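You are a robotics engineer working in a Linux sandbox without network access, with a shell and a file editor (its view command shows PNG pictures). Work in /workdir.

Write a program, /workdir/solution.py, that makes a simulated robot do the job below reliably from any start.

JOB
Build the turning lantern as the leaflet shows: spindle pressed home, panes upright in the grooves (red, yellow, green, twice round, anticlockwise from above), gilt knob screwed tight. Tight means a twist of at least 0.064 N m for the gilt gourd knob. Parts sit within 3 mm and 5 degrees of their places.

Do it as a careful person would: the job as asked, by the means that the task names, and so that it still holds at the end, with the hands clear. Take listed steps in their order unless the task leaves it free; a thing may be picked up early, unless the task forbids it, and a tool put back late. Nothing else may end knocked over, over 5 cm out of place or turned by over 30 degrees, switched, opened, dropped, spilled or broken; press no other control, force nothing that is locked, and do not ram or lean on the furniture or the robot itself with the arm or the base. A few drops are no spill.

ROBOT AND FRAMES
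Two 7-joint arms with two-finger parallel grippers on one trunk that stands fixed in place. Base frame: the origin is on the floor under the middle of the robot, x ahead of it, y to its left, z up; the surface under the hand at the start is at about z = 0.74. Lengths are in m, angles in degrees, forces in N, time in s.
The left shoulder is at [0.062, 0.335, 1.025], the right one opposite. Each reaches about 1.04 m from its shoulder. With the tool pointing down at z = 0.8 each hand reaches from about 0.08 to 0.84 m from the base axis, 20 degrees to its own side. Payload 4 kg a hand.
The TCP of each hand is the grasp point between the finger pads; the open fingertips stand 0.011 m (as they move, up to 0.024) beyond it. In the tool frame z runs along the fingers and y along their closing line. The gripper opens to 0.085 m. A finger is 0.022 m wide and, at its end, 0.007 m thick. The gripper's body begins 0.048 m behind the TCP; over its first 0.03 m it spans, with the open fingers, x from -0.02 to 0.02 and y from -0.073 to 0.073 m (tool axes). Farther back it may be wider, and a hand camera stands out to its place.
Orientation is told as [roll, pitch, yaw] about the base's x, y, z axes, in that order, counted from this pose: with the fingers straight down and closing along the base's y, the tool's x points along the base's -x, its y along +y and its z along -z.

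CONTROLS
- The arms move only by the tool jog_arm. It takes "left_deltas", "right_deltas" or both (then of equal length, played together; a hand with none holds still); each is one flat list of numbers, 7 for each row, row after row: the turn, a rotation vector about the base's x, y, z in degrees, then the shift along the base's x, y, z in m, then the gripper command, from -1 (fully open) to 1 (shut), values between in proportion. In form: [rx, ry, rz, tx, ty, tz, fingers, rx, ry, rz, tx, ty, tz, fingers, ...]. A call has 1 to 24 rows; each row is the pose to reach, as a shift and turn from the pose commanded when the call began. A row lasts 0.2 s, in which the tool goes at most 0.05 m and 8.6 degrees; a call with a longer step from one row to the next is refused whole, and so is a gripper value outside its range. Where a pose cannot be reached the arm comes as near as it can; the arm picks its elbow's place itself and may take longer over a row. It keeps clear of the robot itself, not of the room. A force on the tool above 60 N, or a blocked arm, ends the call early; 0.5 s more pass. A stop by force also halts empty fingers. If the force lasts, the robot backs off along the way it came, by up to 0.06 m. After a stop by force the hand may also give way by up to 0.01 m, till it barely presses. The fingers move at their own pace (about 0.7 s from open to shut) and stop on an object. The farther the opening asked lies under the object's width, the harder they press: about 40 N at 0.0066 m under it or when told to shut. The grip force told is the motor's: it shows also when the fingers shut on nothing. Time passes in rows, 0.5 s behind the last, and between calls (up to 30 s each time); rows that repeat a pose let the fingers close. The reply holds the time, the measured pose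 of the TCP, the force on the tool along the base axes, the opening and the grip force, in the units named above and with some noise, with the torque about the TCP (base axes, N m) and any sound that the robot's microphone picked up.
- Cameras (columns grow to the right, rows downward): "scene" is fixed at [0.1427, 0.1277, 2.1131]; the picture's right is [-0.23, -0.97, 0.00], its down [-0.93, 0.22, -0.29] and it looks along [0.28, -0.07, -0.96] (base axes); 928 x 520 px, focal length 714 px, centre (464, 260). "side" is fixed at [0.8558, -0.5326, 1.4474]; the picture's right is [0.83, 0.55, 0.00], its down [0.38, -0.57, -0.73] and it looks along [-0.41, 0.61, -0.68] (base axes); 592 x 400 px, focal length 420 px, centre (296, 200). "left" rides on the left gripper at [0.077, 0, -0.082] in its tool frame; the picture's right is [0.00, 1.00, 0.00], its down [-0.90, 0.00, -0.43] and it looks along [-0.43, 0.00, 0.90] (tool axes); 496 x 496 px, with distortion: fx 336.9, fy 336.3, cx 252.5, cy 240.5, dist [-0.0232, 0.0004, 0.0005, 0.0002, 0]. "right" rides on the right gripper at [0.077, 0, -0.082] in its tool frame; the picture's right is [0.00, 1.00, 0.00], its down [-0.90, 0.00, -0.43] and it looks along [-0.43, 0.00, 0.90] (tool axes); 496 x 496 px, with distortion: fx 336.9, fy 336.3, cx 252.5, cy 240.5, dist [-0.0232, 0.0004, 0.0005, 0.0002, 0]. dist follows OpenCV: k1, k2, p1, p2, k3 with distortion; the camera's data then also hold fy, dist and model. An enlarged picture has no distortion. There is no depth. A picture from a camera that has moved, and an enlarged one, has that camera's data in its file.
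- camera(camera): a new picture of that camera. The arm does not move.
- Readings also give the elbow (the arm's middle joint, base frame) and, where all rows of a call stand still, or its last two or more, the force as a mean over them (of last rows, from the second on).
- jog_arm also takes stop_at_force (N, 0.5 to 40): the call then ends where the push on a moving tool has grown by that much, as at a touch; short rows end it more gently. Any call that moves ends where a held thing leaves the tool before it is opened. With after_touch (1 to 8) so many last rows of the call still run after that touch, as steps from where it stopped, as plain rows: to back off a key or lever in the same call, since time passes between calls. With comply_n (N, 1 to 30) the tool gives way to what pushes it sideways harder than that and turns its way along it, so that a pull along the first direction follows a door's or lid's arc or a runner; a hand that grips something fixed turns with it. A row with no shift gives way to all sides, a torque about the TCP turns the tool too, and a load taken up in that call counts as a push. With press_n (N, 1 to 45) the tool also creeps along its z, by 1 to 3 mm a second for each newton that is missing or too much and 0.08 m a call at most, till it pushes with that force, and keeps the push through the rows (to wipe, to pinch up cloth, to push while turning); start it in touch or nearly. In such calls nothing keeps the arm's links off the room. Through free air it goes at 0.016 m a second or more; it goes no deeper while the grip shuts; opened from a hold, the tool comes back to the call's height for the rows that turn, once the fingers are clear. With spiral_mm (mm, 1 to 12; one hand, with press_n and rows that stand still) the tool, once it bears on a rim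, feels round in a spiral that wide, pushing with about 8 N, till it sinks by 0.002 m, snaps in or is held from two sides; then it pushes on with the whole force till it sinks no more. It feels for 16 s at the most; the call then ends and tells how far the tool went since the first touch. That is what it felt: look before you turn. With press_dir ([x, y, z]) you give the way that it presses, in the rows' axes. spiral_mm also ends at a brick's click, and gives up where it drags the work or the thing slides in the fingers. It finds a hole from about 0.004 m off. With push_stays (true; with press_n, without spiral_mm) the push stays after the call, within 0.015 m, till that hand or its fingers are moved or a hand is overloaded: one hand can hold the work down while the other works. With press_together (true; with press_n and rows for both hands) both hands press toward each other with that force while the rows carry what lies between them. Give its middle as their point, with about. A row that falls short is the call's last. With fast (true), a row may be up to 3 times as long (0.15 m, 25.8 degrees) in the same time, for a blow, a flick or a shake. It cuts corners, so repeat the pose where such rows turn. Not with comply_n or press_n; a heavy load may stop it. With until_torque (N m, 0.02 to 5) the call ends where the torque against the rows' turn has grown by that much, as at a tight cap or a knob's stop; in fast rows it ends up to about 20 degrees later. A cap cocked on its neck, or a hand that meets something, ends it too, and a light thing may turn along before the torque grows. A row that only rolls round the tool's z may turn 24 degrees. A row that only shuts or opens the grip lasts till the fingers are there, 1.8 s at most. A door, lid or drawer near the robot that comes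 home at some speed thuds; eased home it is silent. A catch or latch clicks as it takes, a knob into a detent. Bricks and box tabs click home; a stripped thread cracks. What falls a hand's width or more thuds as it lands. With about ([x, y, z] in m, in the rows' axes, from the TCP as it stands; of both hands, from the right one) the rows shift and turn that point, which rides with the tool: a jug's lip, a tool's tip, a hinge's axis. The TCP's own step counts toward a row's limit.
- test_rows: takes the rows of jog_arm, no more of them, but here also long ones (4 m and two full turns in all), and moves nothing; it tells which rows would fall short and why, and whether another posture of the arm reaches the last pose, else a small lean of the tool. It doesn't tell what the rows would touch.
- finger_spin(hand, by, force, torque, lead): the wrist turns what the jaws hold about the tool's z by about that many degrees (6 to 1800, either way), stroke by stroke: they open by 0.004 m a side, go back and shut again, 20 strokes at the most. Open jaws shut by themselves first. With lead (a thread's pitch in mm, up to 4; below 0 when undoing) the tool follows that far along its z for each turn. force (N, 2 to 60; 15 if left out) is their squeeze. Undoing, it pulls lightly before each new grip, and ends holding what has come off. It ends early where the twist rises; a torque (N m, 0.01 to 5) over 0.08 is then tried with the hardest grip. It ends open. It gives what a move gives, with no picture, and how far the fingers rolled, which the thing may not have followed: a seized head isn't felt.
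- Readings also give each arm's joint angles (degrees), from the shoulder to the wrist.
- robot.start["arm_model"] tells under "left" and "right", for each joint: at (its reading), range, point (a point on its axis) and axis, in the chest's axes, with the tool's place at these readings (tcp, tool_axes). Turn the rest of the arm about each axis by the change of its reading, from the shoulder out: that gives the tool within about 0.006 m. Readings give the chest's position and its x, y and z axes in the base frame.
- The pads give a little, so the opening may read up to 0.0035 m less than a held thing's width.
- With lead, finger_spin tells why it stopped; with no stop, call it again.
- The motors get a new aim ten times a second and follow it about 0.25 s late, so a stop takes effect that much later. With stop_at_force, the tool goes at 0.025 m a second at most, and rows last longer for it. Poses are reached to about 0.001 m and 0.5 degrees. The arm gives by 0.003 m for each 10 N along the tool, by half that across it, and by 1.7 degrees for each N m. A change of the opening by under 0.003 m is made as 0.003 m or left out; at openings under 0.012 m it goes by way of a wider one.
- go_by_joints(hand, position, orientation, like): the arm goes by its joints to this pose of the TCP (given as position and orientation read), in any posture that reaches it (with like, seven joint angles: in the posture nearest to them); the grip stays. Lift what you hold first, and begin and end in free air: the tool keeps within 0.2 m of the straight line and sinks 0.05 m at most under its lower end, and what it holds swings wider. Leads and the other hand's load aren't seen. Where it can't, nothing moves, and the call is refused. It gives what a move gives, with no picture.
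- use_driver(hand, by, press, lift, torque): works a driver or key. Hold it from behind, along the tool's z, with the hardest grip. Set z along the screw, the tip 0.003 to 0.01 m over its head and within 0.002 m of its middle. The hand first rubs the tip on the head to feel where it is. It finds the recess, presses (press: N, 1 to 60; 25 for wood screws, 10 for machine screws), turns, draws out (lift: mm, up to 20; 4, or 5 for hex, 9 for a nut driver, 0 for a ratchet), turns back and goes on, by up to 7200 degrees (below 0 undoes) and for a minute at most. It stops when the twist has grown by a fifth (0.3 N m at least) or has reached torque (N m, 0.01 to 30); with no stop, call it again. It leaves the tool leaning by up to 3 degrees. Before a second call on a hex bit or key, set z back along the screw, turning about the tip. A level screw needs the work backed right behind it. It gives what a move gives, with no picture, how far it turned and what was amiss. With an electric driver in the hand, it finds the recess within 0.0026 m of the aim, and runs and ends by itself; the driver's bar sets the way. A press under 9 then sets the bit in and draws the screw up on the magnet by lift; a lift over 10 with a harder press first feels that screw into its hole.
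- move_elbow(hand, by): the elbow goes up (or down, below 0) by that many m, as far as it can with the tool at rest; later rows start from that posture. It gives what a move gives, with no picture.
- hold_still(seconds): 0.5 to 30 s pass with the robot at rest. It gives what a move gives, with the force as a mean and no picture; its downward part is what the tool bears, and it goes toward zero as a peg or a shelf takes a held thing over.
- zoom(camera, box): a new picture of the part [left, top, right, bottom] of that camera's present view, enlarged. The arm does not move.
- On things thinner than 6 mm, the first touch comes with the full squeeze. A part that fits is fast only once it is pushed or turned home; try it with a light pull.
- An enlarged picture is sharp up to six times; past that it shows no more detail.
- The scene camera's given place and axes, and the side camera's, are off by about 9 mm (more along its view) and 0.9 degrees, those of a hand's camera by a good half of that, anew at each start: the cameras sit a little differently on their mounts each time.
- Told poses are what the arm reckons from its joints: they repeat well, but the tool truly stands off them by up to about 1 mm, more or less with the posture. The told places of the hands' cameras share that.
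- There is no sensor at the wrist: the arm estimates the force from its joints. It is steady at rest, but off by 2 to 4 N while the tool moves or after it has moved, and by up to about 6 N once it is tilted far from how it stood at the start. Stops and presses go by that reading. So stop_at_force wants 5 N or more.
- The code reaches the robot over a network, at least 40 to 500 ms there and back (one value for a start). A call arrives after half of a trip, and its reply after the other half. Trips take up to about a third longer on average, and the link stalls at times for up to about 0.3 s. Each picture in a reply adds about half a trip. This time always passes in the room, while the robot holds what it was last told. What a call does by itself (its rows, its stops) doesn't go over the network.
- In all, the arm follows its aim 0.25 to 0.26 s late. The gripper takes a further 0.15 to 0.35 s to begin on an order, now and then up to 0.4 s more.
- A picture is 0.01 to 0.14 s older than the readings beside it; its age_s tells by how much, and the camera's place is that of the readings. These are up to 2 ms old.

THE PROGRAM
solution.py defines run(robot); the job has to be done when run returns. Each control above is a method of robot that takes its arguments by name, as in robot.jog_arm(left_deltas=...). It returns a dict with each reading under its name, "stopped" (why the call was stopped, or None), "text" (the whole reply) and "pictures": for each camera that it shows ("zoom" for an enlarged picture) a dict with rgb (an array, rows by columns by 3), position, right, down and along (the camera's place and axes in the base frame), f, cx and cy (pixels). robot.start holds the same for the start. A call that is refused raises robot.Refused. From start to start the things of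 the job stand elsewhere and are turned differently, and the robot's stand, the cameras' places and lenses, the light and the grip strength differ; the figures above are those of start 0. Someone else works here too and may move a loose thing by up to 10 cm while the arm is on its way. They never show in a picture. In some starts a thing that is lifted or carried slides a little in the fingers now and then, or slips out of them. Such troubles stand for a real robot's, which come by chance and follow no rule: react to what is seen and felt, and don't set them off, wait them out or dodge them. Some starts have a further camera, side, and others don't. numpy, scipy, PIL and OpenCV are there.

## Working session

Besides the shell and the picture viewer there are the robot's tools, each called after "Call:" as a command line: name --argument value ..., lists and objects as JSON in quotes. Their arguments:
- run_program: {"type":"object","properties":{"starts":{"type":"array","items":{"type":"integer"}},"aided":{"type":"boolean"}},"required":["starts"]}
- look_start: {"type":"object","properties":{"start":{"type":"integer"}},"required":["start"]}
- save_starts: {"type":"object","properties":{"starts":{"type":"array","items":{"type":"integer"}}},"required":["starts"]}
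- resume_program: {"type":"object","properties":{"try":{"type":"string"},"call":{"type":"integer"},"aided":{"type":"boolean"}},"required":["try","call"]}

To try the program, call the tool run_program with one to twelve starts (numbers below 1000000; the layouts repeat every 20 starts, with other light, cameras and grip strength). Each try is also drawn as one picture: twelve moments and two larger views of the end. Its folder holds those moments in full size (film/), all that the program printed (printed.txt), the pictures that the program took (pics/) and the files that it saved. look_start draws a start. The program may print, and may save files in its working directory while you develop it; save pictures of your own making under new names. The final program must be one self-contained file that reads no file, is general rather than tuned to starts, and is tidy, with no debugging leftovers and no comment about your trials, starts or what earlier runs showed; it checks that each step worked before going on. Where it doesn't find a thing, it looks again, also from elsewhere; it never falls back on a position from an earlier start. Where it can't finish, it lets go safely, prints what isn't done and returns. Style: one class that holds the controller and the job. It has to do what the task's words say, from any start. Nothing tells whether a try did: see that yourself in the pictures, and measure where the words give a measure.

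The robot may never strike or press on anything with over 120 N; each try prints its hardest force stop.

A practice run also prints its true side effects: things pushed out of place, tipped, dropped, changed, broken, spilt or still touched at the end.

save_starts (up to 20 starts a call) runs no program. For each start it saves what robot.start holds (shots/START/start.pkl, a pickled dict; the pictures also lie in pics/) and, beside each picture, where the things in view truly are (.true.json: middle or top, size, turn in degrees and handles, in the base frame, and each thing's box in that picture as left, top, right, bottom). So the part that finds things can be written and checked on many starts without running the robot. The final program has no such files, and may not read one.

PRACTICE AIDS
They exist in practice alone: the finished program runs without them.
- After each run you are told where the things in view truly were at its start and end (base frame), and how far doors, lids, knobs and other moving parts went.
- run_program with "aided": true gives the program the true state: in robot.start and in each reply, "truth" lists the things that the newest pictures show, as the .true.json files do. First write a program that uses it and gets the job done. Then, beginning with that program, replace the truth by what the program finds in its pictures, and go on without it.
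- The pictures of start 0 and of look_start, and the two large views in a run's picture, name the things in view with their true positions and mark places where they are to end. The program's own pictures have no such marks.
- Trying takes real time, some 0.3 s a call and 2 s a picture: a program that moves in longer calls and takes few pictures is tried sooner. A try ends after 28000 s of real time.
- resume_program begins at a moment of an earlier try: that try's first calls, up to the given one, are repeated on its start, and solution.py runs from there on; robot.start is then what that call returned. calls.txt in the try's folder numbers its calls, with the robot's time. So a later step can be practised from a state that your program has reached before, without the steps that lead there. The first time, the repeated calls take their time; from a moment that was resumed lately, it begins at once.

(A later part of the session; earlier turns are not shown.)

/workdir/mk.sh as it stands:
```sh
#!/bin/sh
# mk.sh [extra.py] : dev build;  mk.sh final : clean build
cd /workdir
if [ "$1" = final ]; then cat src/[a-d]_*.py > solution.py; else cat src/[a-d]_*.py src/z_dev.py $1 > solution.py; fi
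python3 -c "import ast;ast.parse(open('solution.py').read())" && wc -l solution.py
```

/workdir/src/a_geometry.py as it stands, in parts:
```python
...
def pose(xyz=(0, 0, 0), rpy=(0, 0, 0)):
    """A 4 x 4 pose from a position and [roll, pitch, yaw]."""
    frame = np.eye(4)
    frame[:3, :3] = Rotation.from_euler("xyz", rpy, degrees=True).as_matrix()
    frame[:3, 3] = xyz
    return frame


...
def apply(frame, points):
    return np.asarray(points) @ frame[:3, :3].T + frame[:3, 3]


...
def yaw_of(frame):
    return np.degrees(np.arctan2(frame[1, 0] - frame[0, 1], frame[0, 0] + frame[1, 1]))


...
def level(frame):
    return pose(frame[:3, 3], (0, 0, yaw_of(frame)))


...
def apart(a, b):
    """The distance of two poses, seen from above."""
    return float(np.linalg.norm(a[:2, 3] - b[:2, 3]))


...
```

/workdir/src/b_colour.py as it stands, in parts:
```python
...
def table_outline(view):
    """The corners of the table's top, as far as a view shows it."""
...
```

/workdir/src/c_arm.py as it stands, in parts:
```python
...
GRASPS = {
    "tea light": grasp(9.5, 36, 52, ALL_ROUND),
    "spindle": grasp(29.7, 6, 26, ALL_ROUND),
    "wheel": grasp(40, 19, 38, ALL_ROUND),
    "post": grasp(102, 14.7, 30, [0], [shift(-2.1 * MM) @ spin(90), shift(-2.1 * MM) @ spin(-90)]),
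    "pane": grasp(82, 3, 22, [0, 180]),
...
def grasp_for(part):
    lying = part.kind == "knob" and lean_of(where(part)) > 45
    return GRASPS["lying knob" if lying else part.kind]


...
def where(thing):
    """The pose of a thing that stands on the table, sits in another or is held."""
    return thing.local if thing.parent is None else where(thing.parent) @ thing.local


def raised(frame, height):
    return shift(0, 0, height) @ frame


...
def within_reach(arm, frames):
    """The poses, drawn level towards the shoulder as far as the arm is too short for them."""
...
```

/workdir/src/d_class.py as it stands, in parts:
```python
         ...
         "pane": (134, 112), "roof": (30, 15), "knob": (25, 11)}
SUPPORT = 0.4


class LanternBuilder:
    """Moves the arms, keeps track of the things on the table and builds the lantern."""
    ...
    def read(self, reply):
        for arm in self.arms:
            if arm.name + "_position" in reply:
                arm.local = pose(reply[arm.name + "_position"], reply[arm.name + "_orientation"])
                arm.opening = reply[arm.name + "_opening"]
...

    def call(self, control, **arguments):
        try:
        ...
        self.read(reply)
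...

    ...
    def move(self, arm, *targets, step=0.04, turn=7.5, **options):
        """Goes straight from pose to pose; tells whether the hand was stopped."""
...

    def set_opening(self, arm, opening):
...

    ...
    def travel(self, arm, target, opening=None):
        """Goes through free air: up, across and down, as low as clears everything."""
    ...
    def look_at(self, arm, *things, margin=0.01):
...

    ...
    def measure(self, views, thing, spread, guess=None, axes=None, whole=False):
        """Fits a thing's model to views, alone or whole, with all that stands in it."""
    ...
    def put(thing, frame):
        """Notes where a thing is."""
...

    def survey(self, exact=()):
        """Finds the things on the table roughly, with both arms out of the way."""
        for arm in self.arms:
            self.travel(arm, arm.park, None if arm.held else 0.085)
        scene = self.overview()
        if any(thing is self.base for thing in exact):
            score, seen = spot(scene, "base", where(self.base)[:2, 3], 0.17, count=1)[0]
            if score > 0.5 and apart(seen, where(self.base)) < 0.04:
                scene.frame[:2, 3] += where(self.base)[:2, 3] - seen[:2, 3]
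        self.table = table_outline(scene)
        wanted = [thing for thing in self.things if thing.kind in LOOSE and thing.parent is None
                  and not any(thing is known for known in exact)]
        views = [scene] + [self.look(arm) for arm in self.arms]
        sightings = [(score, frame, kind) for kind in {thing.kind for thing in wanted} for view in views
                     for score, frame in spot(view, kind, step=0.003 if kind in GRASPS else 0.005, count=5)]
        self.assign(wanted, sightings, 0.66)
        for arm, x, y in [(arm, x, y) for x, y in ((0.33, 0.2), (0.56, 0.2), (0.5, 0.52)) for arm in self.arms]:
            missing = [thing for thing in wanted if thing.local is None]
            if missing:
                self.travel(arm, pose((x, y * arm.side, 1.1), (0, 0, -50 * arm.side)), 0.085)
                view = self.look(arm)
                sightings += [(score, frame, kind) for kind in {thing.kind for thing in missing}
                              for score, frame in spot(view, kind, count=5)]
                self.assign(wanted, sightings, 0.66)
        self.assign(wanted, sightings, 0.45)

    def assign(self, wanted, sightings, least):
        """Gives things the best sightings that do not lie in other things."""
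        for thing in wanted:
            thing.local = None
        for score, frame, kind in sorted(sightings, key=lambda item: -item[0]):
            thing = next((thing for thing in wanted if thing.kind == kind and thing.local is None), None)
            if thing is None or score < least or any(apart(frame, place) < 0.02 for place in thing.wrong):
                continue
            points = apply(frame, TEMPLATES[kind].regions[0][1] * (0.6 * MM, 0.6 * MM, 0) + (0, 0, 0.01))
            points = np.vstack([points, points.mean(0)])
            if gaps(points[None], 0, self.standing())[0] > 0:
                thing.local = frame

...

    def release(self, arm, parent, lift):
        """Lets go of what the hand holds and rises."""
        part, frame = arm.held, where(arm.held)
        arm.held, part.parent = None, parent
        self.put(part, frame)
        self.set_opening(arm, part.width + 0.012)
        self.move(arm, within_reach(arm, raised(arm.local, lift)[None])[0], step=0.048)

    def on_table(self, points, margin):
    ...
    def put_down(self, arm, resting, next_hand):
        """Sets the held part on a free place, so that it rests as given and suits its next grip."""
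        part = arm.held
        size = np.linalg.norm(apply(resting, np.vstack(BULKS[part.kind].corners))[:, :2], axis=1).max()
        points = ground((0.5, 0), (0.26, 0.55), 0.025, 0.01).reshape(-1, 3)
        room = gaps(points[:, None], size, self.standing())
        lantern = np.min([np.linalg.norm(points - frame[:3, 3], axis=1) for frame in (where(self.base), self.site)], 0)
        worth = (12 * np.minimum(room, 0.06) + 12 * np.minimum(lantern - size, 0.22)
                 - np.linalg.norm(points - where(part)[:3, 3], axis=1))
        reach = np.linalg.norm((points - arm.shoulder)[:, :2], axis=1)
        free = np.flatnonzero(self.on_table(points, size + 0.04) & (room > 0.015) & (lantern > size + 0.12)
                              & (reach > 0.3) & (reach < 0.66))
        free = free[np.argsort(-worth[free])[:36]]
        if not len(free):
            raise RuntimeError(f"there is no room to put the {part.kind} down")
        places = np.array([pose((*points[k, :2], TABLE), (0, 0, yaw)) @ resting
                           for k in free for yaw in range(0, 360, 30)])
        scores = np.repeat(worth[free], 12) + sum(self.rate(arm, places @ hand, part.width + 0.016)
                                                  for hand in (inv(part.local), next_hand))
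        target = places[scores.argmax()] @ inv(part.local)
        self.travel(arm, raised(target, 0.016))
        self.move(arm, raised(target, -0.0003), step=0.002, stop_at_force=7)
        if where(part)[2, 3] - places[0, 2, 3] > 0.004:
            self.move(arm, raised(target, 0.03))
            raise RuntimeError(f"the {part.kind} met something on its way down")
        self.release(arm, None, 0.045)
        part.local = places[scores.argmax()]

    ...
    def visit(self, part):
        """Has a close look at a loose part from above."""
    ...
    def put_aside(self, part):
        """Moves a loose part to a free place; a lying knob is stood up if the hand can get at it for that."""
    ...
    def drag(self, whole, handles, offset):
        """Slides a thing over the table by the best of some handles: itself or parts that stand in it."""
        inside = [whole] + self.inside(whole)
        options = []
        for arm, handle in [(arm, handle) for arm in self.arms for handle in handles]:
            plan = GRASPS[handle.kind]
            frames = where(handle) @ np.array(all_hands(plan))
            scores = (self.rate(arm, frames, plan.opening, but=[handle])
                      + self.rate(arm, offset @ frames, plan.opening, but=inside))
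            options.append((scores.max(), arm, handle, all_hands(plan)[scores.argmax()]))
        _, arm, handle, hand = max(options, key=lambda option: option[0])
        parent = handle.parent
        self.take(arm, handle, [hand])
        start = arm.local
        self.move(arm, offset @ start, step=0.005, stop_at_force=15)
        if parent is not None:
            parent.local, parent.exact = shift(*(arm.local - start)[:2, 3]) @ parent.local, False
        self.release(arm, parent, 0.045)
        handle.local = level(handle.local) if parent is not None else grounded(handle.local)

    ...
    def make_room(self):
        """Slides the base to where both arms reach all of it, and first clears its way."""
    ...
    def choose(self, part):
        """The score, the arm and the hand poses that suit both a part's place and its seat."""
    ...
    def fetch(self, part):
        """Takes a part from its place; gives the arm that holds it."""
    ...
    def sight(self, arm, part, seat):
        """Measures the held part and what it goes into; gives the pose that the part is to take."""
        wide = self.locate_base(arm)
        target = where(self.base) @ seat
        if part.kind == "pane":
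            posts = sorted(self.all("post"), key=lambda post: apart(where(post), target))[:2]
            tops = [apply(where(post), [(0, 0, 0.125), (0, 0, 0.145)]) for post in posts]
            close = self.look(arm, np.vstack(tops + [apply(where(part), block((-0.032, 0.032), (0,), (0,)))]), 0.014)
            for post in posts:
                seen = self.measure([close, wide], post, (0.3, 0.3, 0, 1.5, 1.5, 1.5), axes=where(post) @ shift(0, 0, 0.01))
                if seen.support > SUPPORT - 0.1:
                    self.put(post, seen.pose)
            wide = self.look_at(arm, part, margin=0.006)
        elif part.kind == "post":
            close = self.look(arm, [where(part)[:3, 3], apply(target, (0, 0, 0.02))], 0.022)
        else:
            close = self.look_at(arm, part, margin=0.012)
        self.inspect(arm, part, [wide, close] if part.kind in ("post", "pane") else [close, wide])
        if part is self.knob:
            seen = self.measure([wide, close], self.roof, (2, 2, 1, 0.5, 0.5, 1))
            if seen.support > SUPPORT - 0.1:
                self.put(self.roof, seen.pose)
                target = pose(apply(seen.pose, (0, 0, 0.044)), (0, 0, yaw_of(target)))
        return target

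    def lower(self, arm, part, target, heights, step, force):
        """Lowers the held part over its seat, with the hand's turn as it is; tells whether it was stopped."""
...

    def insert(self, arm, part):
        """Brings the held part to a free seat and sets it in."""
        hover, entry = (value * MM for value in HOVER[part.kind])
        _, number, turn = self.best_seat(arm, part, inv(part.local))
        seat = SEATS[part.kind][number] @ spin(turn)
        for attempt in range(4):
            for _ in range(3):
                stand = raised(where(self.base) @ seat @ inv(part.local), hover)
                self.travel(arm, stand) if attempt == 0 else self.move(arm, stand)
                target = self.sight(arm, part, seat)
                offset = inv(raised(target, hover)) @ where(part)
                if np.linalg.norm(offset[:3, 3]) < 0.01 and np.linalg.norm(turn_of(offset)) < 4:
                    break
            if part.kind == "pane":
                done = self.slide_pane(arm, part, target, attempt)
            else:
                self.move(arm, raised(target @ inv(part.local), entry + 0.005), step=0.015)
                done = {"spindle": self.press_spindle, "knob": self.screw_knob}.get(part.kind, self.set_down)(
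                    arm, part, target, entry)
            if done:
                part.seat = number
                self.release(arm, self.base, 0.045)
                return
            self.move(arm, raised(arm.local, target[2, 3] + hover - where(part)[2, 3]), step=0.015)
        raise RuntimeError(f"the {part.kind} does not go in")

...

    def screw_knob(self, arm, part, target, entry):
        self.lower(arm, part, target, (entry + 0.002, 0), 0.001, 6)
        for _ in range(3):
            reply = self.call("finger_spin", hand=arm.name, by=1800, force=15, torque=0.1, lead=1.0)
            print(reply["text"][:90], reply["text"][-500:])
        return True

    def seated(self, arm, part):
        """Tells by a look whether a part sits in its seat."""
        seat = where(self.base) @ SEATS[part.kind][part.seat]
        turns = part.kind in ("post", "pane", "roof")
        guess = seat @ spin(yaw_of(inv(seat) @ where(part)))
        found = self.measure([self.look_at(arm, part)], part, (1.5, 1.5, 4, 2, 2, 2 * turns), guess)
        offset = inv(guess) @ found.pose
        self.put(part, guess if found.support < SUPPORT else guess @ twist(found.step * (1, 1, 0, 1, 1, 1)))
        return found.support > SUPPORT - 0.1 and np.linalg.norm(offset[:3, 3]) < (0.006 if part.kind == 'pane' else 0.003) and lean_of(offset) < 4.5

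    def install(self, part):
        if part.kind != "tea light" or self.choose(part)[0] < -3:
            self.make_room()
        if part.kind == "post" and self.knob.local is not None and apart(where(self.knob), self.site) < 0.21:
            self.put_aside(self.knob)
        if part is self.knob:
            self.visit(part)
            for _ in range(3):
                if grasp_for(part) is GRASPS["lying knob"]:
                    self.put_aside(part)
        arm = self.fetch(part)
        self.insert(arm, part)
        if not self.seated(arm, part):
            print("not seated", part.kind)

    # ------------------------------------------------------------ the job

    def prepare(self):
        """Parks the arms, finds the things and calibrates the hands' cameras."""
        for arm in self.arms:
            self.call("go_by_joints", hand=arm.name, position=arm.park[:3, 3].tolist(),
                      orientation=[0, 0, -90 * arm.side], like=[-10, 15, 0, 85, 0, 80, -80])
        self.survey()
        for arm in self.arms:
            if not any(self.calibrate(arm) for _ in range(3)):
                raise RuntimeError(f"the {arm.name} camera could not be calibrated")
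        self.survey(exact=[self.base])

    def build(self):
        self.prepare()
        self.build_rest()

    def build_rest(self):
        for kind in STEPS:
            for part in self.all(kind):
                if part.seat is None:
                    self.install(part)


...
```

```bash
cd /workdir && python3 - <<'P'
import re
s=open('src/d_class.py').read()
a=s.index('    def screw_knob('); b=s.index('    def seated(')
s=s[:a]+'''    def start_knob(self, arm, part, target, entry):
        """Sets the knob on its stud and gives it a first turn."""
        self.lower(arm, part, target, (entry + 0.002, 0), 0.001, 6)
        if where(part)[2, 3] - target[2, 3] > entry - 0.002:
            return False
        self.turn_knob(arm)
        return True

    def turn_knob(self, arm):
        """Gives the knob a turn; tells whether it is tight."""
        reply = self.call("finger_spin", hand=arm.name, by=360, force=15, torque=TIGHT, lead=1.0)
        return "rose to the torque" in (reply["stopped"] or "")

    def tighten(self, arm):
        """Screws the knob down, setting the hand on it anew for each turn."""
        plan, tight = GRASPS["knob"], False
        for _ in range(16):
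            self.set_opening(arm, plan.opening)
            found = self.measure([self.look_at(arm, self.knob)], self.knob, (1.5, 1.5, 4, 2, 2, 0))
            if found.support < SUPPORT - 0.1:
                break
            self.put(self.knob, level(found.pose))
            if tight and found.pose[2, 3] - where(self.roof)[2, 3] < STUD_FOOT + 0.0025:
                return
            self.move(arm, pose(found.pose[:3, 3], (0, 0, yaw_of(arm.local))) @ plan.hands[0], step=0.01)
            tight = self.turn_knob(arm)
        raise RuntimeError("the knob is not screwed tight")

'''+s[b:]
s=s.replace('"knob": self.screw_knob}','"knob": self.start_knob}')
s=s.replace('SUPPORT = 0.4\n','SUPPORT = 0.4\nSTUD_FOOT = 0.044\nTIGHT = 0.12\n')
s=s.replace('apply(seen.pose, (0, 0, 0.044))','apply(seen.pose, (0, 0, STUD_FOOT))')
s=s.replace('''    def release(self, arm, parent, lift):
        """Lets go of what the hand holds and rises."""
        part, frame = arm.held, where(arm.held)
        arm.held, part.parent = None, parent
        self.put(part, frame)
        self.set_opening(arm, part.width + 0.012)
        self.move(arm, within_reach(arm, raised(arm.local, lift)[None])[0], step=0.048)
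''','''    def release(self, arm, parent):
        """Lets go of what the hand holds."""
        part, frame = arm.held, where(arm.held)
        arm.held, part.parent = None, parent
        self.put(part, frame)
        self.set_opening(arm, part.width + 0.012)

    def rise(self, arm):
        self.move(arm, within_reach(arm, raised(arm.local, 0.045)[None])[0], step=0.048)
''')
s=s.replace("self.release(arm, None, 0.045)\n","self.release(arm, None)\n        self.rise(arm)\n")
s=s.replace("self.release(arm, parent, 0.045)\n","self.release(arm, parent)\n        self.rise(arm)\n")
s=s.replace("self.release(arm, self.base, 0.045)\n","self.release(arm, self.base)\n")
a=s.index('    def install('); b=s.index('    # ------------------------------------------------------------ the job')
s=s[:a]+'''    def install(self, part):
        """Puts a part in its place, from wherever it is."""
        arm = next((arm for arm in self.arms if arm.held is part), None)
        if arm is None:
            if part.local is None:
                raise RuntimeError(f"the {part.kind} is not found")
            if part.kind != "tea light" or self.choose(part)[0] < -3:
                self.make_room()
            if part.kind == "post" and self.knob.local is not None and apart(where(self.knob), self.site) < 0.21:
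                self.put_aside(self.knob)
            if part is self.knob:
                self.visit(part)
                for _ in range(3):
                    if grasp_for(part) is GRASPS["lying knob"]:
                        self.put_aside(part)
            arm = self.fetch(part)
        self.insert(arm, part)
        if part is self.knob:
            self.tighten(arm)
        self.rise(arm)
        if not self.seated(arm, part):
            print("not seated", part.kind)

    def recover(self):
        """Draws the hands back and looks for the things anew."""
        for arm in self.arms:
            if arm.local[2, 3] < 1.05:
                self.rise(arm)
        self.survey(exact=[self.base])

'''+s[b:]
s=s.replace('''                if part.seat is None:
                    self.install(part)
''','''                for attempt in range(3):
                    try:
                        if part.seat is None:
                            self.install(part)
                    except RuntimeError as trouble:
                        print("TROUBLE", trouble)
                        self.recover()
                if part.seat is None:
                    raise RuntimeError("gave up")
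        for arm in self.arms:
            self.travel(arm, arm.park, 0.085)
''')
s=s.replace('''        for thing in wanted:
            thing.local = None
''','''        for thing in wanted:
            thing.local, thing.exact = None, False
''')
s=s.replace('''        self.table = table_outline(scene)
''','''        self.table = table_outline(scene)
        self.site = where(self.base) if exact else None
''')
open('src/d_class.py','w').write(s)
P
./mk.sh
```

```text
1556 solution.py
```

Call:
run_program --starts '[21,22,23,24,25,26]'

```text
start 21: the program ran to its end; ended at 986 s after 409 calls; force stops 0; side effects: none; picture: runs/019_start21/film.png
truly, at the start (base frame, m): lantern base middle [0.651, -0.043, 0.758], turned 6.0 degrees; battery tea light middle [0.395, -0.01, 0.757], turned 126.0 degrees; battery tea light middle [0.504, -0.007, 0.757], turned 2.0 degrees; battery tea light middle [0.443, -0.207, 0.757], turned -21.0 degrees; paper carp wheel middle [0.445, -0.348, 0.768], turned 38.0 degrees; grooved lantern post middle [0.652, 0.283, 0.818], turned -80.0 degrees; grooved lantern post middle [0.662, 0.229, 0.818], turned -80.0 degrees; grooved lantern post middle [0.671, 0.175, 0.818], turned -80.0 degrees; grooved lantern post middle [0.711, 0.294, 0.818], turned -80.0 degrees; grooved lantern post middle [0.721, 0.24, 0.818], turned -80.0 degrees; grooved lantern post middle [0.73, 0.186, 0.818], turned -80.0 degrees; red lantern pane middle [0.661, -0.244, 0.798], turned -97.0 degrees; yellow lantern pane middle [0.649, -0.339, 0.798], turned -97.0 degrees; green lantern pane middle [0.715, -0.25, 0.798], turned -97.0 degrees; red lantern pane middle [0.704, -0.346, 0.798], turned -97.0 degrees; yellow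 lantern pane middle [0.77, -0.257, 0.798], turned -97.0 degrees
truly, at the end (base frame, m): lantern base middle [0.55, -0.023, 0.758], turned 6.0 degrees; battery tea light middle [0.546, 0.006, 0.772], turned 57.0 degrees; battery tea light middle [0.578, -0.035, 0.772], turned -50.0 degrees; battery tea light middle [0.526, -0.04, 0.772], turned 76.0 degrees; paper carp wheel middle [0.549, -0.023, 0.829], turned 149.0 degrees; grooved lantern post middle [0.507, 0.036, 0.828], turned 126.0 degrees; grooved lantern post middle [0.477, -0.031, 0.828], turned -174.0 degrees; grooved lantern post middle [0.52, -0.09, 0.829], turned -114.0 degrees; grooved lantern post middle [0.579, 0.044, 0.829], turned 66.0 degrees; grooved lantern post middle [0.622, -0.015, 0.829], turned 6.0 degrees; grooved lantern post middle [0.593, -0.082, 0.828], turned -54.0 degrees; red lantern pane middle [0.49, 0.003, 0.83], turned 65.0 degrees; yellow lantern pane middle [0.497, -0.061, 0.83], turned -55.0 degrees; green lantern pane middle [0.556, -0.088, 0.83], turned -175.0 degrees; red lantern pane middle [0.609, -0.05, 0.83], turned 65.0 degrees; yellow lantern pane middle [0.602, 0.015, 0.83], turned -55.0 degrees

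start 22: the program ran to its end; ended at 960 s after 399 calls; force stops 0; side effects: none; picture: runs/019_start22/film.png
truly, at the start (base frame, m): lantern base middle [0.617, 0.037, 0.758], turned 4.0 degrees; battery tea light middle [0.444, 0.085, 0.757], turned -4.0 degrees; battery tea light middle [0.386, -0.238, 0.757], turned 31.0 degrees; battery tea light middle [0.454, -0.001, 0.757], turned 6.0 degrees; paper carp wheel middle [0.563, -0.127, 0.768], turned 17.0 degrees; grooved lantern post middle [0.594, 0.29, 0.818], turned -87.0 degrees; grooved lantern post middle [0.596, 0.235, 0.818], turned -87.0 degrees; grooved lantern post middle [0.599, 0.18, 0.818], turned -87.0 degrees; grooved lantern post middle [0.653, 0.293, 0.818], turned -87.0 degrees; grooved lantern post middle [0.656, 0.238, 0.818], turned -87.0 degrees; grooved lantern post middle [0.659, 0.183, 0.818], turned -87.0 degrees; red lantern pane middle [0.543, -0.249, 0.798], turned -95.0 degrees; yellow lantern pane middle [0.535, -0.345, 0.798], turned -95.0 degrees; green lantern pane middle [0.598, -0.254, 0.798], turned -95.0 degrees; red lantern pane middle [0.589, -0.349, 0.798], turned -95.0 degrees; yellow lantern pane middle [0.652, -0.258, 0.798], turned -95.0 degrees
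truly, at the end (base frame, m): lantern base middle [0.552, -0.016, 0.758], turned 4.0 degrees; battery tea light middle [0.527, -0.032, 0.772], turned -17.0 degrees; battery tea light middle [0.578, -0.03, 0.772], turned 64.0 degrees; battery tea light middle [0.55, 0.014, 0.772], turned 44.0 degrees; paper carp wheel middle [0.552, -0.016, 0.829], turned 126.0 degrees; grooved lantern post middle [0.511, 0.045, 0.828], turned 124.0 degrees; grooved lantern post middle [0.479, -0.021, 0.828], turned -176.0 degrees; grooved lantern post middle [0.519, -0.082, 0.828], turned -116.0 degrees; grooved lantern post middle [0.584, 0.05, 0.829], turned 64.0 degrees; grooved lantern post middle [0.624, -0.011, 0.828], turned 4.0 degrees; grooved lantern post middle [0.592, -0.077, 0.829], turned -56.0 degrees; red lantern pane middle [0.493, 0.013, 0.83], turned 63.0 degrees; yellow lantern pane middle [0.497, -0.052, 0.83], turned -56.0 degrees; green lantern pane middle [0.556, -0.081, 0.83], turned -177.0 degrees; red lantern pane middle [0.61, -0.045, 0.83], turned 63.0 degrees; yellow lantern pane middle [0.606, 0.02, 0.83], turned -56.0 degrees

start 23: the program ran to its end; ended at 854 s after 433 calls; force stops 0; side effects: none; picture: runs/019_start23/film.png
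truly, at the start (base frame, m): lantern base middle [0.62, -0.031, 0.758], turned -108.0 degrees; battery tea light middle [0.676, 0.161, 0.757], turned 159.0 degrees; battery tea light middle [0.461, 0.055, 0.757], turned -71.0 degrees; battery tea light middle [0.403, -0.296, 0.757], turned 113.0 degrees; paper carp wheel middle [0.4, -0.079, 0.768], turned 59.0 degrees; grooved lantern post middle [0.624, 0.37, 0.818], turned -102.0 degrees; grooved lantern post middle [0.612, 0.316, 0.818], turned -102.0 degrees; grooved lantern post middle [0.601, 0.263, 0.818], turned -102.0 degrees; grooved lantern post middle [0.682, 0.357, 0.818], turned -102.0 degrees; grooved lantern post middle [0.671, 0.304, 0.818], turned -102.0 degrees; grooved lantern post middle [0.659, 0.25, 0.818], turned -102.0 degrees; red lantern pane middle [0.552, -0.235, 0.798], turned -93.0 degrees; yellow lantern pane middle [0.548, -0.331, 0.798], turned -93.0 degrees; green lantern pane middle [0.607, -0.237, 0.798], turned -93.0 degrees; red lantern pane middle [0.603, -0.333, 0.798], turned -93.0 degrees; yellow lantern pane middle [0.662, -0.24, 0.798], turned -93.0 degrees
truly, at the end (base frame, m): lantern base middle [0.552, -0.024, 0.758], turned -109.0 degrees; battery tea light middle [0.53, -0.043, 0.772], turned 139.0 degrees; battery tea light middle [0.581, -0.034, 0.772], turned -20.0 degrees; battery tea light middle [0.547, 0.006, 0.772], turned 101.0 degrees; paper carp wheel middle [0.552, -0.024, 0.829], turned 56.0 degrees; grooved lantern post middle [0.503, 0.03, 0.828], turned 131.0 degrees; grooved lantern post middle [0.528, -0.093, 0.828], turned -109.0 degrees; grooved lantern post middle [0.48, -0.039, 0.828], turned -169.0 degrees; grooved lantern post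 middle [0.575, 0.045, 0.828], turned 72.0 degrees; grooved lantern post middle [0.623, -0.009, 0.828], turned 12.0 degrees; grooved lantern post middle [0.6, -0.079, 0.828], turned -49.0 degrees; red lantern pane middle [0.614, -0.045, 0.83], turned -108.0 degrees; yellow lantern pane middle [0.503, -0.067, 0.83], turned -48.0 degrees; green lantern pane middle [0.565, -0.088, 0.83], turned 12.0 degrees; red lantern pane middle [0.491, -0.004, 0.83], turned 72.0 degrees; yellow lantern pane middle [0.6, 0.018, 0.83], turned -48.0 degrees

start 24: the program ran to its end; ended at 673 s after 311 calls; force stops 0; side effects: none; picture: runs/019_start24/film.png
truly, at the start (base frame, m): lantern base middle [0.504, 0.05, 0.758], turned 124.0 degrees; battery tea light middle [0.273, -0.008, 0.757], turned -91.0 degrees; battery tea light middle [0.33, 0.108, 0.757], turned -104.0 degrees; battery tea light middle [0.328, 0.023, 0.757], turned 101.0 degrees; paper carp wheel middle [0.375, -0.148, 0.768], turned -90.0 degrees; grooved lantern post middle [0.563, 0.4, 0.818], turned -104.0 degrees; grooved lantern post middle [0.549, 0.347, 0.818], turned -104.0 degrees; grooved lantern post middle [0.536, 0.294, 0.818], turned -104.0 degrees; grooved lantern post middle [0.621, 0.386, 0.818], turned -104.0 degrees; grooved lantern post middle [0.608, 0.332, 0.818], turned -104.0 degrees; grooved lantern post middle [0.594, 0.279, 0.818], turned -104.0 degrees; red lantern pane middle [0.473, -0.192, 0.798], turned -76.0 degrees; yellow lantern pane middle [0.496, -0.285, 0.798], turned -76.0 degrees; green lantern pane middle [0.526, -0.179, 0.798], turned -76.0 degrees; red lantern pane middle [0.549, -0.272, 0.798], turned -76.0 degrees; yellow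 lantern pane middle [0.58, -0.166, 0.798], turned -76.0 degrees
truly, at the end (base frame, m): lantern base middle [0.504, 0.05, 0.758], turned 124.0 degrees; battery tea light middle [0.532, 0.037, 0.772], turned -102.0 degrees; battery tea light middle [0.502, 0.08, 0.772], turned -55.0 degrees; battery tea light middle [0.48, 0.033, 0.772], turned 106.0 degrees; paper carp wheel middle [0.504, 0.049, 0.829], turned -101.0 degrees; grooved lantern post middle [0.545, -0.01, 0.828], turned -56.0 degrees; grooved lantern post middle [0.431, 0.045, 0.828], turned -176.0 degrees; grooved lantern post middle [0.473, -0.016, 0.828], turned -116.0 degrees; grooved lantern post middle [0.536, 0.116, 0.828], turned 64.0 degrees; grooved lantern post middle [0.463, 0.11, 0.828], turned 124.0 degrees; grooved lantern post middle [0.577, 0.055, 0.828], turned 4.0 degrees; red lantern pane middle [0.563, 0.022, 0.83], turned 65.0 degrees; yellow lantern pane middle [0.451, 0.014, 0.83], turned -55.0 degrees; green lantern pane middle [0.51, -0.015, 0.83], turned -176.0 degrees; red lantern pane middle [0.446, 0.078, 0.83], turned 65.0 degrees; yellow lantern pane middle [0.558, 0.087, 0.83], turned -56.0 degrees

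start 25: the program ran to its end; ended at 504 s after 252 calls; force stops 0; side effects: none; picture: runs/019_start25/film.png
truly, at the start (base frame, m): lantern base middle [0.654, -0.034, 0.758], turned 24.0 degrees; battery tea light middle [0.47, 0.04, 0.757], turned -124.0 degrees; battery tea light middle [0.44, -0.269, 0.757], turned 108.0 degrees; battery tea light middle [0.559, -0.347, 0.757], turned -15.0 degrees; paper carp wheel middle [0.432, -0.173, 0.768], turned 38.0 degrees; grooved lantern post middle [0.647, 0.311, 0.818], turned -74.0 degrees; grooved lantern post middle [0.662, 0.258, 0.818], turned -74.0 degrees; grooved lantern post middle [0.678, 0.205, 0.818], turned -74.0 degrees; grooved lantern post middle [0.705, 0.328, 0.818], turned -74.0 degrees; grooved lantern post middle [0.72, 0.275, 0.818], turned -74.0 degrees; grooved lantern post middle [0.735, 0.222, 0.818], turned -74.0 degrees; red lantern pane middle [0.625, -0.274, 0.798], turned -78.0 degrees; yellow lantern pane middle [0.644, -0.368, 0.798], turned -78.0 degrees; green lantern pane middle [0.678, -0.262, 0.798], turned -78.0 degrees; red lantern pane middle [0.698, -0.356, 0.798], turned -78.0 degrees; yellow lantern pane middle [0.732, -0.251, 0.798], turned -78.0 degrees
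truly, at the end (base frame, m): lantern base middle [0.548, -0.023, 0.758], turned 24.0 degrees; battery tea light middle [0.578, -0.026, 0.772], turned -175.0 degrees; battery tea light middle [0.53, -0.047, 0.772], turned -136.0 degrees; battery tea light middle [0.535, 0.004, 0.772], turned 52.0 degrees; paper carp wheel middle [0.547, -0.023, 0.829], turned 46.0 degrees; grooved lantern post middle [0.489, 0.02, 0.828], turned 144.0 degrees; grooved lantern post middle [0.54, -0.095, 0.828], turned -97.0 degrees; grooved lantern post middle [0.481, -0.052, 0.828], turned -156.0 degrees; grooved lantern post middle [0.556, 0.05, 0.828], turned 83.0 degrees; grooved lantern post middle [0.615, 0.006, 0.828], turned 24.0 degrees; grooved lantern post middle [0.607, -0.066, 0.828], turned -36.0 degrees; red lantern pane middle [0.624, -0.273, 0.798], turned -78.0 degrees; yellow lantern pane middle [0.644, -0.368, 0.798], turned -78.0 degrees; green lantern pane middle [0.678, -0.262, 0.798], turned -78.0 degrees; red lantern pane middle [0.698, -0.356, 0.798], turned -78.0 degrees; yellow lantern pane middle [0.732, -0.251, 0.798], turned -78.0 degrees

start 26: the program ran to its end; ended at 948 s after 383 calls; force stops 0; side effects: none; picture: runs/019_start26/film.png
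truly, at the start (base frame, m): lantern base middle [0.521, 0.063, 0.758], turned -178.0 degrees; battery tea light middle [0.327, 0.112, 0.757], turned -88.0 degrees; battery tea light middle [0.473, -0.094, 0.757], turned -135.0 degrees; battery tea light middle [0.252, 0.115, 0.757], turned 41.0 degrees; paper carp wheel middle [0.313, -0.002, 0.768], turned -178.0 degrees; grooved lantern post middle [0.523, 0.333, 0.818], turned -80.0 degrees; grooved lantern post middle [0.532, 0.278, 0.818], turned -80.0 degrees; grooved lantern post middle [0.541, 0.224, 0.818], turned -80.0 degrees; grooved lantern post middle [0.582, 0.343, 0.818], turned -80.0 degrees; grooved lantern post middle [0.591, 0.288, 0.818], turned -80.0 degrees; grooved lantern post middle [0.601, 0.234, 0.818], turned -80.0 degrees; red lantern pane middle [0.345, -0.203, 0.798], turned -110.0 degrees; yellow lantern pane middle [0.312, -0.293, 0.798], turned -110.0 degrees; green lantern pane middle [0.397, -0.222, 0.798], turned -110.0 degrees; red lantern pane middle [0.363, -0.312, 0.798], turned -110.0 degrees; yellow lantern pane middle [0.448, -0.241, 0.798], turned -110.0 degrees
truly, at the end (base frame, m): lantern base middle [0.508, 0.044, 0.758], turned -178.0 degrees; battery tea light middle [0.534, 0.06, 0.772], turned -148.0 degrees; battery tea light middle [0.483, 0.059, 0.772], turned -120.0 degrees; battery tea light middle [0.509, 0.015, 0.772], turned 101.0 degrees; paper carp wheel middle [0.508, 0.044, 0.829], turned 169.0 degrees; grooved lantern post middle [0.435, 0.042, 0.828], turned -179.0 degrees; grooved lantern post middle [0.546, -0.018, 0.828], turned -58.0 degrees; grooved lantern post middle [0.473, -0.02, 0.828], turned -118.0 degrees; grooved lantern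 post middle [0.543, 0.108, 0.828], turned 61.0 degrees; grooved lantern post middle [0.47, 0.106, 0.828], turned 121.0 degrees; grooved lantern post middle [0.581, 0.046, 0.828], turned 2.0 degrees; red lantern pane middle [0.509, -0.021, 0.83], turned 1.0 degrees; yellow lantern pane middle [0.451, 0.075, 0.83], turned 61.0 degrees; green lantern pane middle [0.452, 0.011, 0.83], turned -59.0 degrees; red lantern pane middle [0.506, 0.109, 0.83], turned -179.0 degrees; yellow lantern pane middle [0.565, 0.013, 0.83], turned 61.0 degrees
```

```bash
cd /workdir; for d in runs/019_*; do echo == $d; grep -a -E "TROUBLE|NOT-SEATED|Error|Traceback|line [0-9]+, in" $d/printed.txt | cut -c1-200 | tail -20; grep -a -c " SEATED" $d/printed.txt; done
```

```text
== runs/019_start21
TROUBLE the knob is not where it was seen
19
== runs/019_start22
19
== runs/019_start23
TROUBLE the knob is not where it was seen
TROUBLE the knob is not where it was seen
TROUBLE the knob cannot be reached
Traceback (most recent call last):
  File "solution.py", line 1552, in run
  File "solution.py", line 1556, in DEV_MAIN
  File "solution.py", line 1479, in build
  File "solution.py", line 1492, in build_rest
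    raise RuntimeError("gave up")
RuntimeError: gave up
18
== runs/019_start24
TROUBLE the pane slipped out of the fingers
TROUBLE the pane is not found
TROUBLE the pane is not found
Traceback (most recent call last):
  File "solution.py", line 1552, in run
  File "solution.py", line 1556, in DEV_MAIN
  File "solution.py", line 1479, in build
  File "solution.py", line 1492, in build_rest
    raise RuntimeError("gave up")
RuntimeError: gave up
16
== runs/019_start25
TROUBLE the pane slipped out of the fingers
TROUBLE the pane is not found
TROUBLE the pane is not found
Traceback (most recent call last):
  File "solution.py", line 1552, in run
  File "solution.py", line 1556, in DEV_MAIN
  File "solution.py", line 1479, in build
  File "solution.py", line 1492, in build_rest
    raise RuntimeError("gave up")
RuntimeError: gave up
11
== runs/019_start26
19
```

```bash
cd /workdir && cat > lg.sh <<'E'
#!/bin/sh
# lg.sh RUNDIR-suffix FROM TO : log lines for calls FROM..TO
awk -v a=$2 -v b=$3 '{ if ($1 ~ /^[0-9]+$/) n=$1; if (n>=a && n<=b && NF) print }' runs/$1/printed.txt | cut -c1-${4:-190}
E
chmod +x lg.sh; grep -a -n -B1 TROUBLE runs/019_start2[1345]/printed.txt | cut -c1-170; echo; ./lg.sh 019_start25 236 250
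```

```text
runs/019_start21/printed.txt-449- 358  713.6   fit#156 knob [620.3 -277.1 740.0|0.0 0.0 0.0] step [5.8, -8.0, -0.0, 0.0, -0.0, 0.0] sup 0.22 n64 t0.0
runs/019_start21/printed.txt:450:TROUBLE the knob is not where it was seen
--
runs/019_start23/printed.txt-454- 356  723.6   fit#164 knob [604.8 -500.0 740.0|0.0 0.0 0.0] step [-0.3, 6.2, 0.0, 0.0, -0.0, -0.0] sup 0.20 n209 t0.1
runs/019_start23/printed.txt:455:TROUBLE the knob is not where it was seen
--
runs/019_start23/printed.txt-483- 383  769.1   fit#174 knob [925.3 209.1 740.0|0.0 0.0 0.0] step [5.3, 3.1, 0.0, 0.0, -0.0, -0.0] sup 0.25 n82 t0.0
runs/019_start23/printed.txt:484:TROUBLE the knob is not where it was seen
--
runs/019_start23/printed.txt-508- 410  814.3   fit#180 knob [659.4 236.1 740.0|0.0 0.0 0.0] step [0.4, 6.1, -0.0, 0.0, -0.0, -0.0] sup 0.74 n18 t0.0
runs/019_start23/printed.txt:509:TROUBLE the knob cannot be reached
--
runs/019_start24/printed.txt-364- 294  640.6      {'heard': 'thud'}
runs/019_start24/printed.txt:365:TROUBLE the pane slipped out of the fingers
--
runs/019_start24/printed.txt-371- 301  650.4 INSTALL pane
runs/019_start24/printed.txt:372:TROUBLE the pane is not found
--
runs/019_start24/printed.txt-376- 306  661.1 INSTALL pane
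runs/019_start24/printed.txt:377:TROUBLE the pane is not found
--
runs/019_start25/printed.txt-291- 236  481.0   jog r 5  [622.9 -274.0 875.7|0.0 0.1 101.3] w0.0 F [0.9, 0.1, 0.0] j3 -18 j7 -94 
runs/019_start25/printed.txt:292:TROUBLE the pane slipped out of the fingers
--
runs/019_start25/printed.txt-297- 242  485.5 INSTALL pane
runs/019_start25/printed.txt:298:TROUBLE the pane is not found
--
runs/019_start25/printed.txt-302- 247  494.4 INSTALL pane
runs/019_start25/printed.txt:303:TROUBLE the pane is not found

 236  481.0   jog r 5  [622.9 -274.0 875.7|0.0 0.1 101.3] w0.0 F [0.9, 0.1, 0.0] j3 -18 j7 -94 
TROUBLE the pane slipped out of the fingers
 237  482.0   jog r 2  [623.3 -273.5 919.9|-0.2 0.0 101.3] w0.0 F [1.3, -0.6, 0.8] j3 -18 j7 -93 STOP  row 2 (right hand): the held thing left the tool;
 238  483.1   jog l 3  [459.9 399.5 1100.3|0.2 0.0 -90.2] w85.3 F [-0.2, 0.7, -1.2] j3 7 j7 -78 
 239  485.5   jog r 9  [459.9 -400.2 1100.1|-0.1 -0.1 90.1] w85.3 F [1.0, -1.0, -2.0] j3 -15 j7 -83 
 242  485.5 SURVEY leaflet [810.0 -105.0 740.0|0.0 0.0 -2.0]; base [547.5 -23.8 740.0|0.0 0.0 113.6]; roof [487.0 223.0 740.0|0.0 0.0 4.0]; post rack [690.0 255.0 740.0|0.0 0.0 14.0]; pane r
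 242  485.5 INSTALL pane
TROUBLE the pane is not found
 243  493.2   jog l 3  [460.5 400.6 1099.2|-0.3 0.1 -89.7] w85.3 F [0.4, -0.4, -1.1] j3 7 j7 -78 
 244  494.4   jog r 3  [460.1 -400.1 1099.9|-0.1 0.0 90.1] w85.3 F [1.2, -1.2, -2.0] j3 -15 j7 -83 
 247  494.4 SURVEY leaflet [810.0 -105.0 740.0|0.0 0.0 -2.0]; base [547.5 -23.8 740.0|0.0 0.0 113.6]; roof [487.0 223.0 740.0|0.0 0.0 4.0]; post rack [690.0 255.0 740.0|0.0 0.0 14.0]; pane r
 247  494.4 INSTALL pane
TROUBLE the pane is not found
 248  501.9   jog l 3  [459.7 399.8 1100.0|0.2 0.0 -90.2] w84.7 F [0.1, 0.3, -1.8] j3 7 j7 -78 
 249  503.1   jog r 3  [460.1 -400.1 1099.9|-0.1 0.0 90.1] w85.3 F [1.2, -1.6, -2.3] j3 -15 j7 -83 
```

View /workdir/runs/019_start25/film.png

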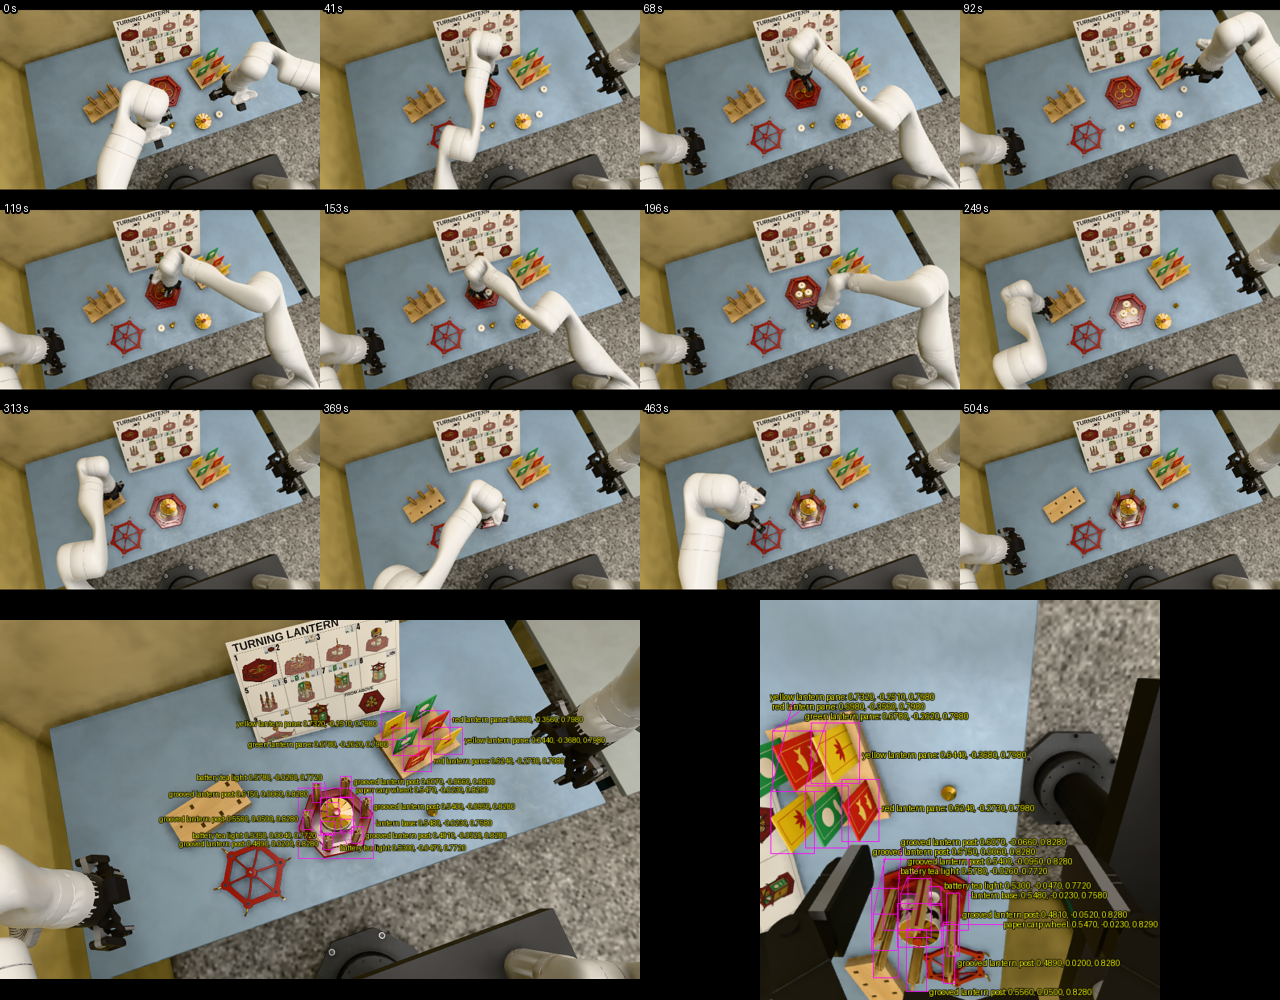

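```bash
cd /workdir && ./lg.sh 019_start25 228 237; echo; ./lg.sh 019_start24 284 296
```

```text
 228  468.3   jog l 22  [459.8 399.5 1100.5|0.2 0.0 -90.2] w85.3 F [0.7, 1.4, -2.0] j3 7 j7 -78 
 229  470.4   jog r 8  [672.0 -331.9 1009.9|0.0 -0.3 62.6] w84.7 F [0.7, 0.4, -1.0] j3 -10 j7 -120 
 230  470.4   fit#92 pane rack [690.1 -308.9 740.0|0.0 0.0 11.7] step [4.3, -4.8, 0.0, 0.0, 0.0, 1.7] sup 0.63 n500 t0.3
 230  470.4   fit#93 pane rack [690.1 -308.9 740.0|0.0 0.0 11.7] step [3.0, -0.7, 0.0, 0.0, 0.0, -2.3] sup 0.63 n500 t0.2
 231  474.3   jog r 12  [626.1 -273.5 887.7|0.1 0.1 101.8] w22.0 F [-0.1, -2.1, -0.5] j3 -19 j7 -94 
 232  474.3   fit#94 pane [622.9 -274.0 744.0|1.8 -0.0 101.6] step [-0.2, 3.7, 0.0, 1.8, -0.0, -0.1] sup 0.83 n500 t0.3
 233  475.7   jog r 2  [622.8 -273.4 883.1|0.1 0.1 101.8] w22.0 F [-0.1, -1.4, -1.5] j3 -19 j7 -94 
 234  477.9   jog r 8 {'stop_at_force': 9} [622.6 -274.4 849.4|0.1 0.1 101.3] w22.0 F [1.0, -1.3, -1.2] j3 -18 j7 -95 
 235  479.4   jog r 2  [622.6 -274.4 849.5|0.1 0.1 101.3] w2.9 F [1.1, -1.2, -1.0] j3 -18 j7 -95 
 236  481.0   jog r 5  [622.9 -274.0 875.7|0.0 0.1 101.3] w0.0 F [0.9, 0.1, 0.0] j3 -18 j7 -94 
TROUBLE the pane slipped out of the fingers
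 237  482.0   jog r 2  [623.3 -273.5 919.9|-0.2 0.0 101.3] w0.0 F [1.3, -0.6, 0.8] j3 -18 j7 -93 STOP  row 2 (right hand): the held thing left the tool;

 284  623.0   jog r 20 {'stop_at_force': 10} [558.5 86.6 881.9|-0.2 -0.3 -55.6] w2.8 F [0.6, -1.4, 2.2] j3 -51 j7 64 
 285  624.6   jog r 2  [558.4 86.6 881.8|-0.2 -0.3 -55.6] w14.8 F [0.9, -1.4, 1.6] j3 -51 j7 64 
 286  626.0   jog r 2  [558.6 86.9 927.1|-0.2 -0.3 -55.6] w14.8 F [0.7, -1.5, 0.4] j3 -51 j7 67 
 287  626.0   fit#118 pane [558.0 87.1 776.3|-0.4 -0.3 124.5] step [-0.2, -0.6, 0.7, -0.4, -0.3, -0.0] sup 0.90 n421 t0.4
 287  626.0 SEATED pane 4
 287  626.0 INSTALL pane
 288  630.6   jog r 15  [603.3 -259.4 887.4|-0.0 -0.1 -76.2] w22.0 F [0.5, -0.8, 1.1] j3 -52 j7 67 
 289  630.6   fit#119 pane [602.2 -259.7 744.0|2.1 0.0 103.6] step [-0.3, 1.2, 0.0, 2.1, 0.0, -0.2] sup 0.83 n500 t0.3
 290  632.5   jog r 2  [601.9 -259.5 881.7|-0.0 -0.1 -76.2] w22.0 F [1.2, -0.5, 0.7] j3 -52 j7 67 
 291  634.9   jog r 8 {'stop_at_force': 9} [602.9 -259.8 850.0|-0.2 0.2 -76.5] w22.0 F [0.8, -0.3, 1.9] j3 -50 j7 66 
 292  636.7   jog r 2  [602.9 -259.8 849.9|-0.2 0.2 -76.5] w2.8 F [0.7, -0.1, 2.0] j3 -50 j7 65 
 293  638.5   jog r 5  [602.5 -260.0 874.3|-0.2 0.2 -76.5] w2.8 F [-0.2, -1.2, 0.2] j3 -52 j7 66 
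 294  640.6   jog r 22  [598.1 -245.2 1030.8|-0.1 0.1 -80.2] w0.0 F [1.6, -1.7, 0.8] j3 -55 j7 68 STOP  row 6 (right hand): the held thing left the tool;
 294  640.6      {'heard': 'thud'}
TROUBLE the pane slipped out of the fingers
 295  641.8   jog r 2  [597.6 -245.2 1076.2|0.0 0.1 -80.2] w0.0 F [-0.4, -1.3, 0.6] j3 -55 j7 70 
 296  643.1   jog l 3  [459.6 399.8 1100.1|0.0 0.1 -90.1] w85.2 F [0.2, 0.6, -0.7] j3 -8 j7 -81 
```

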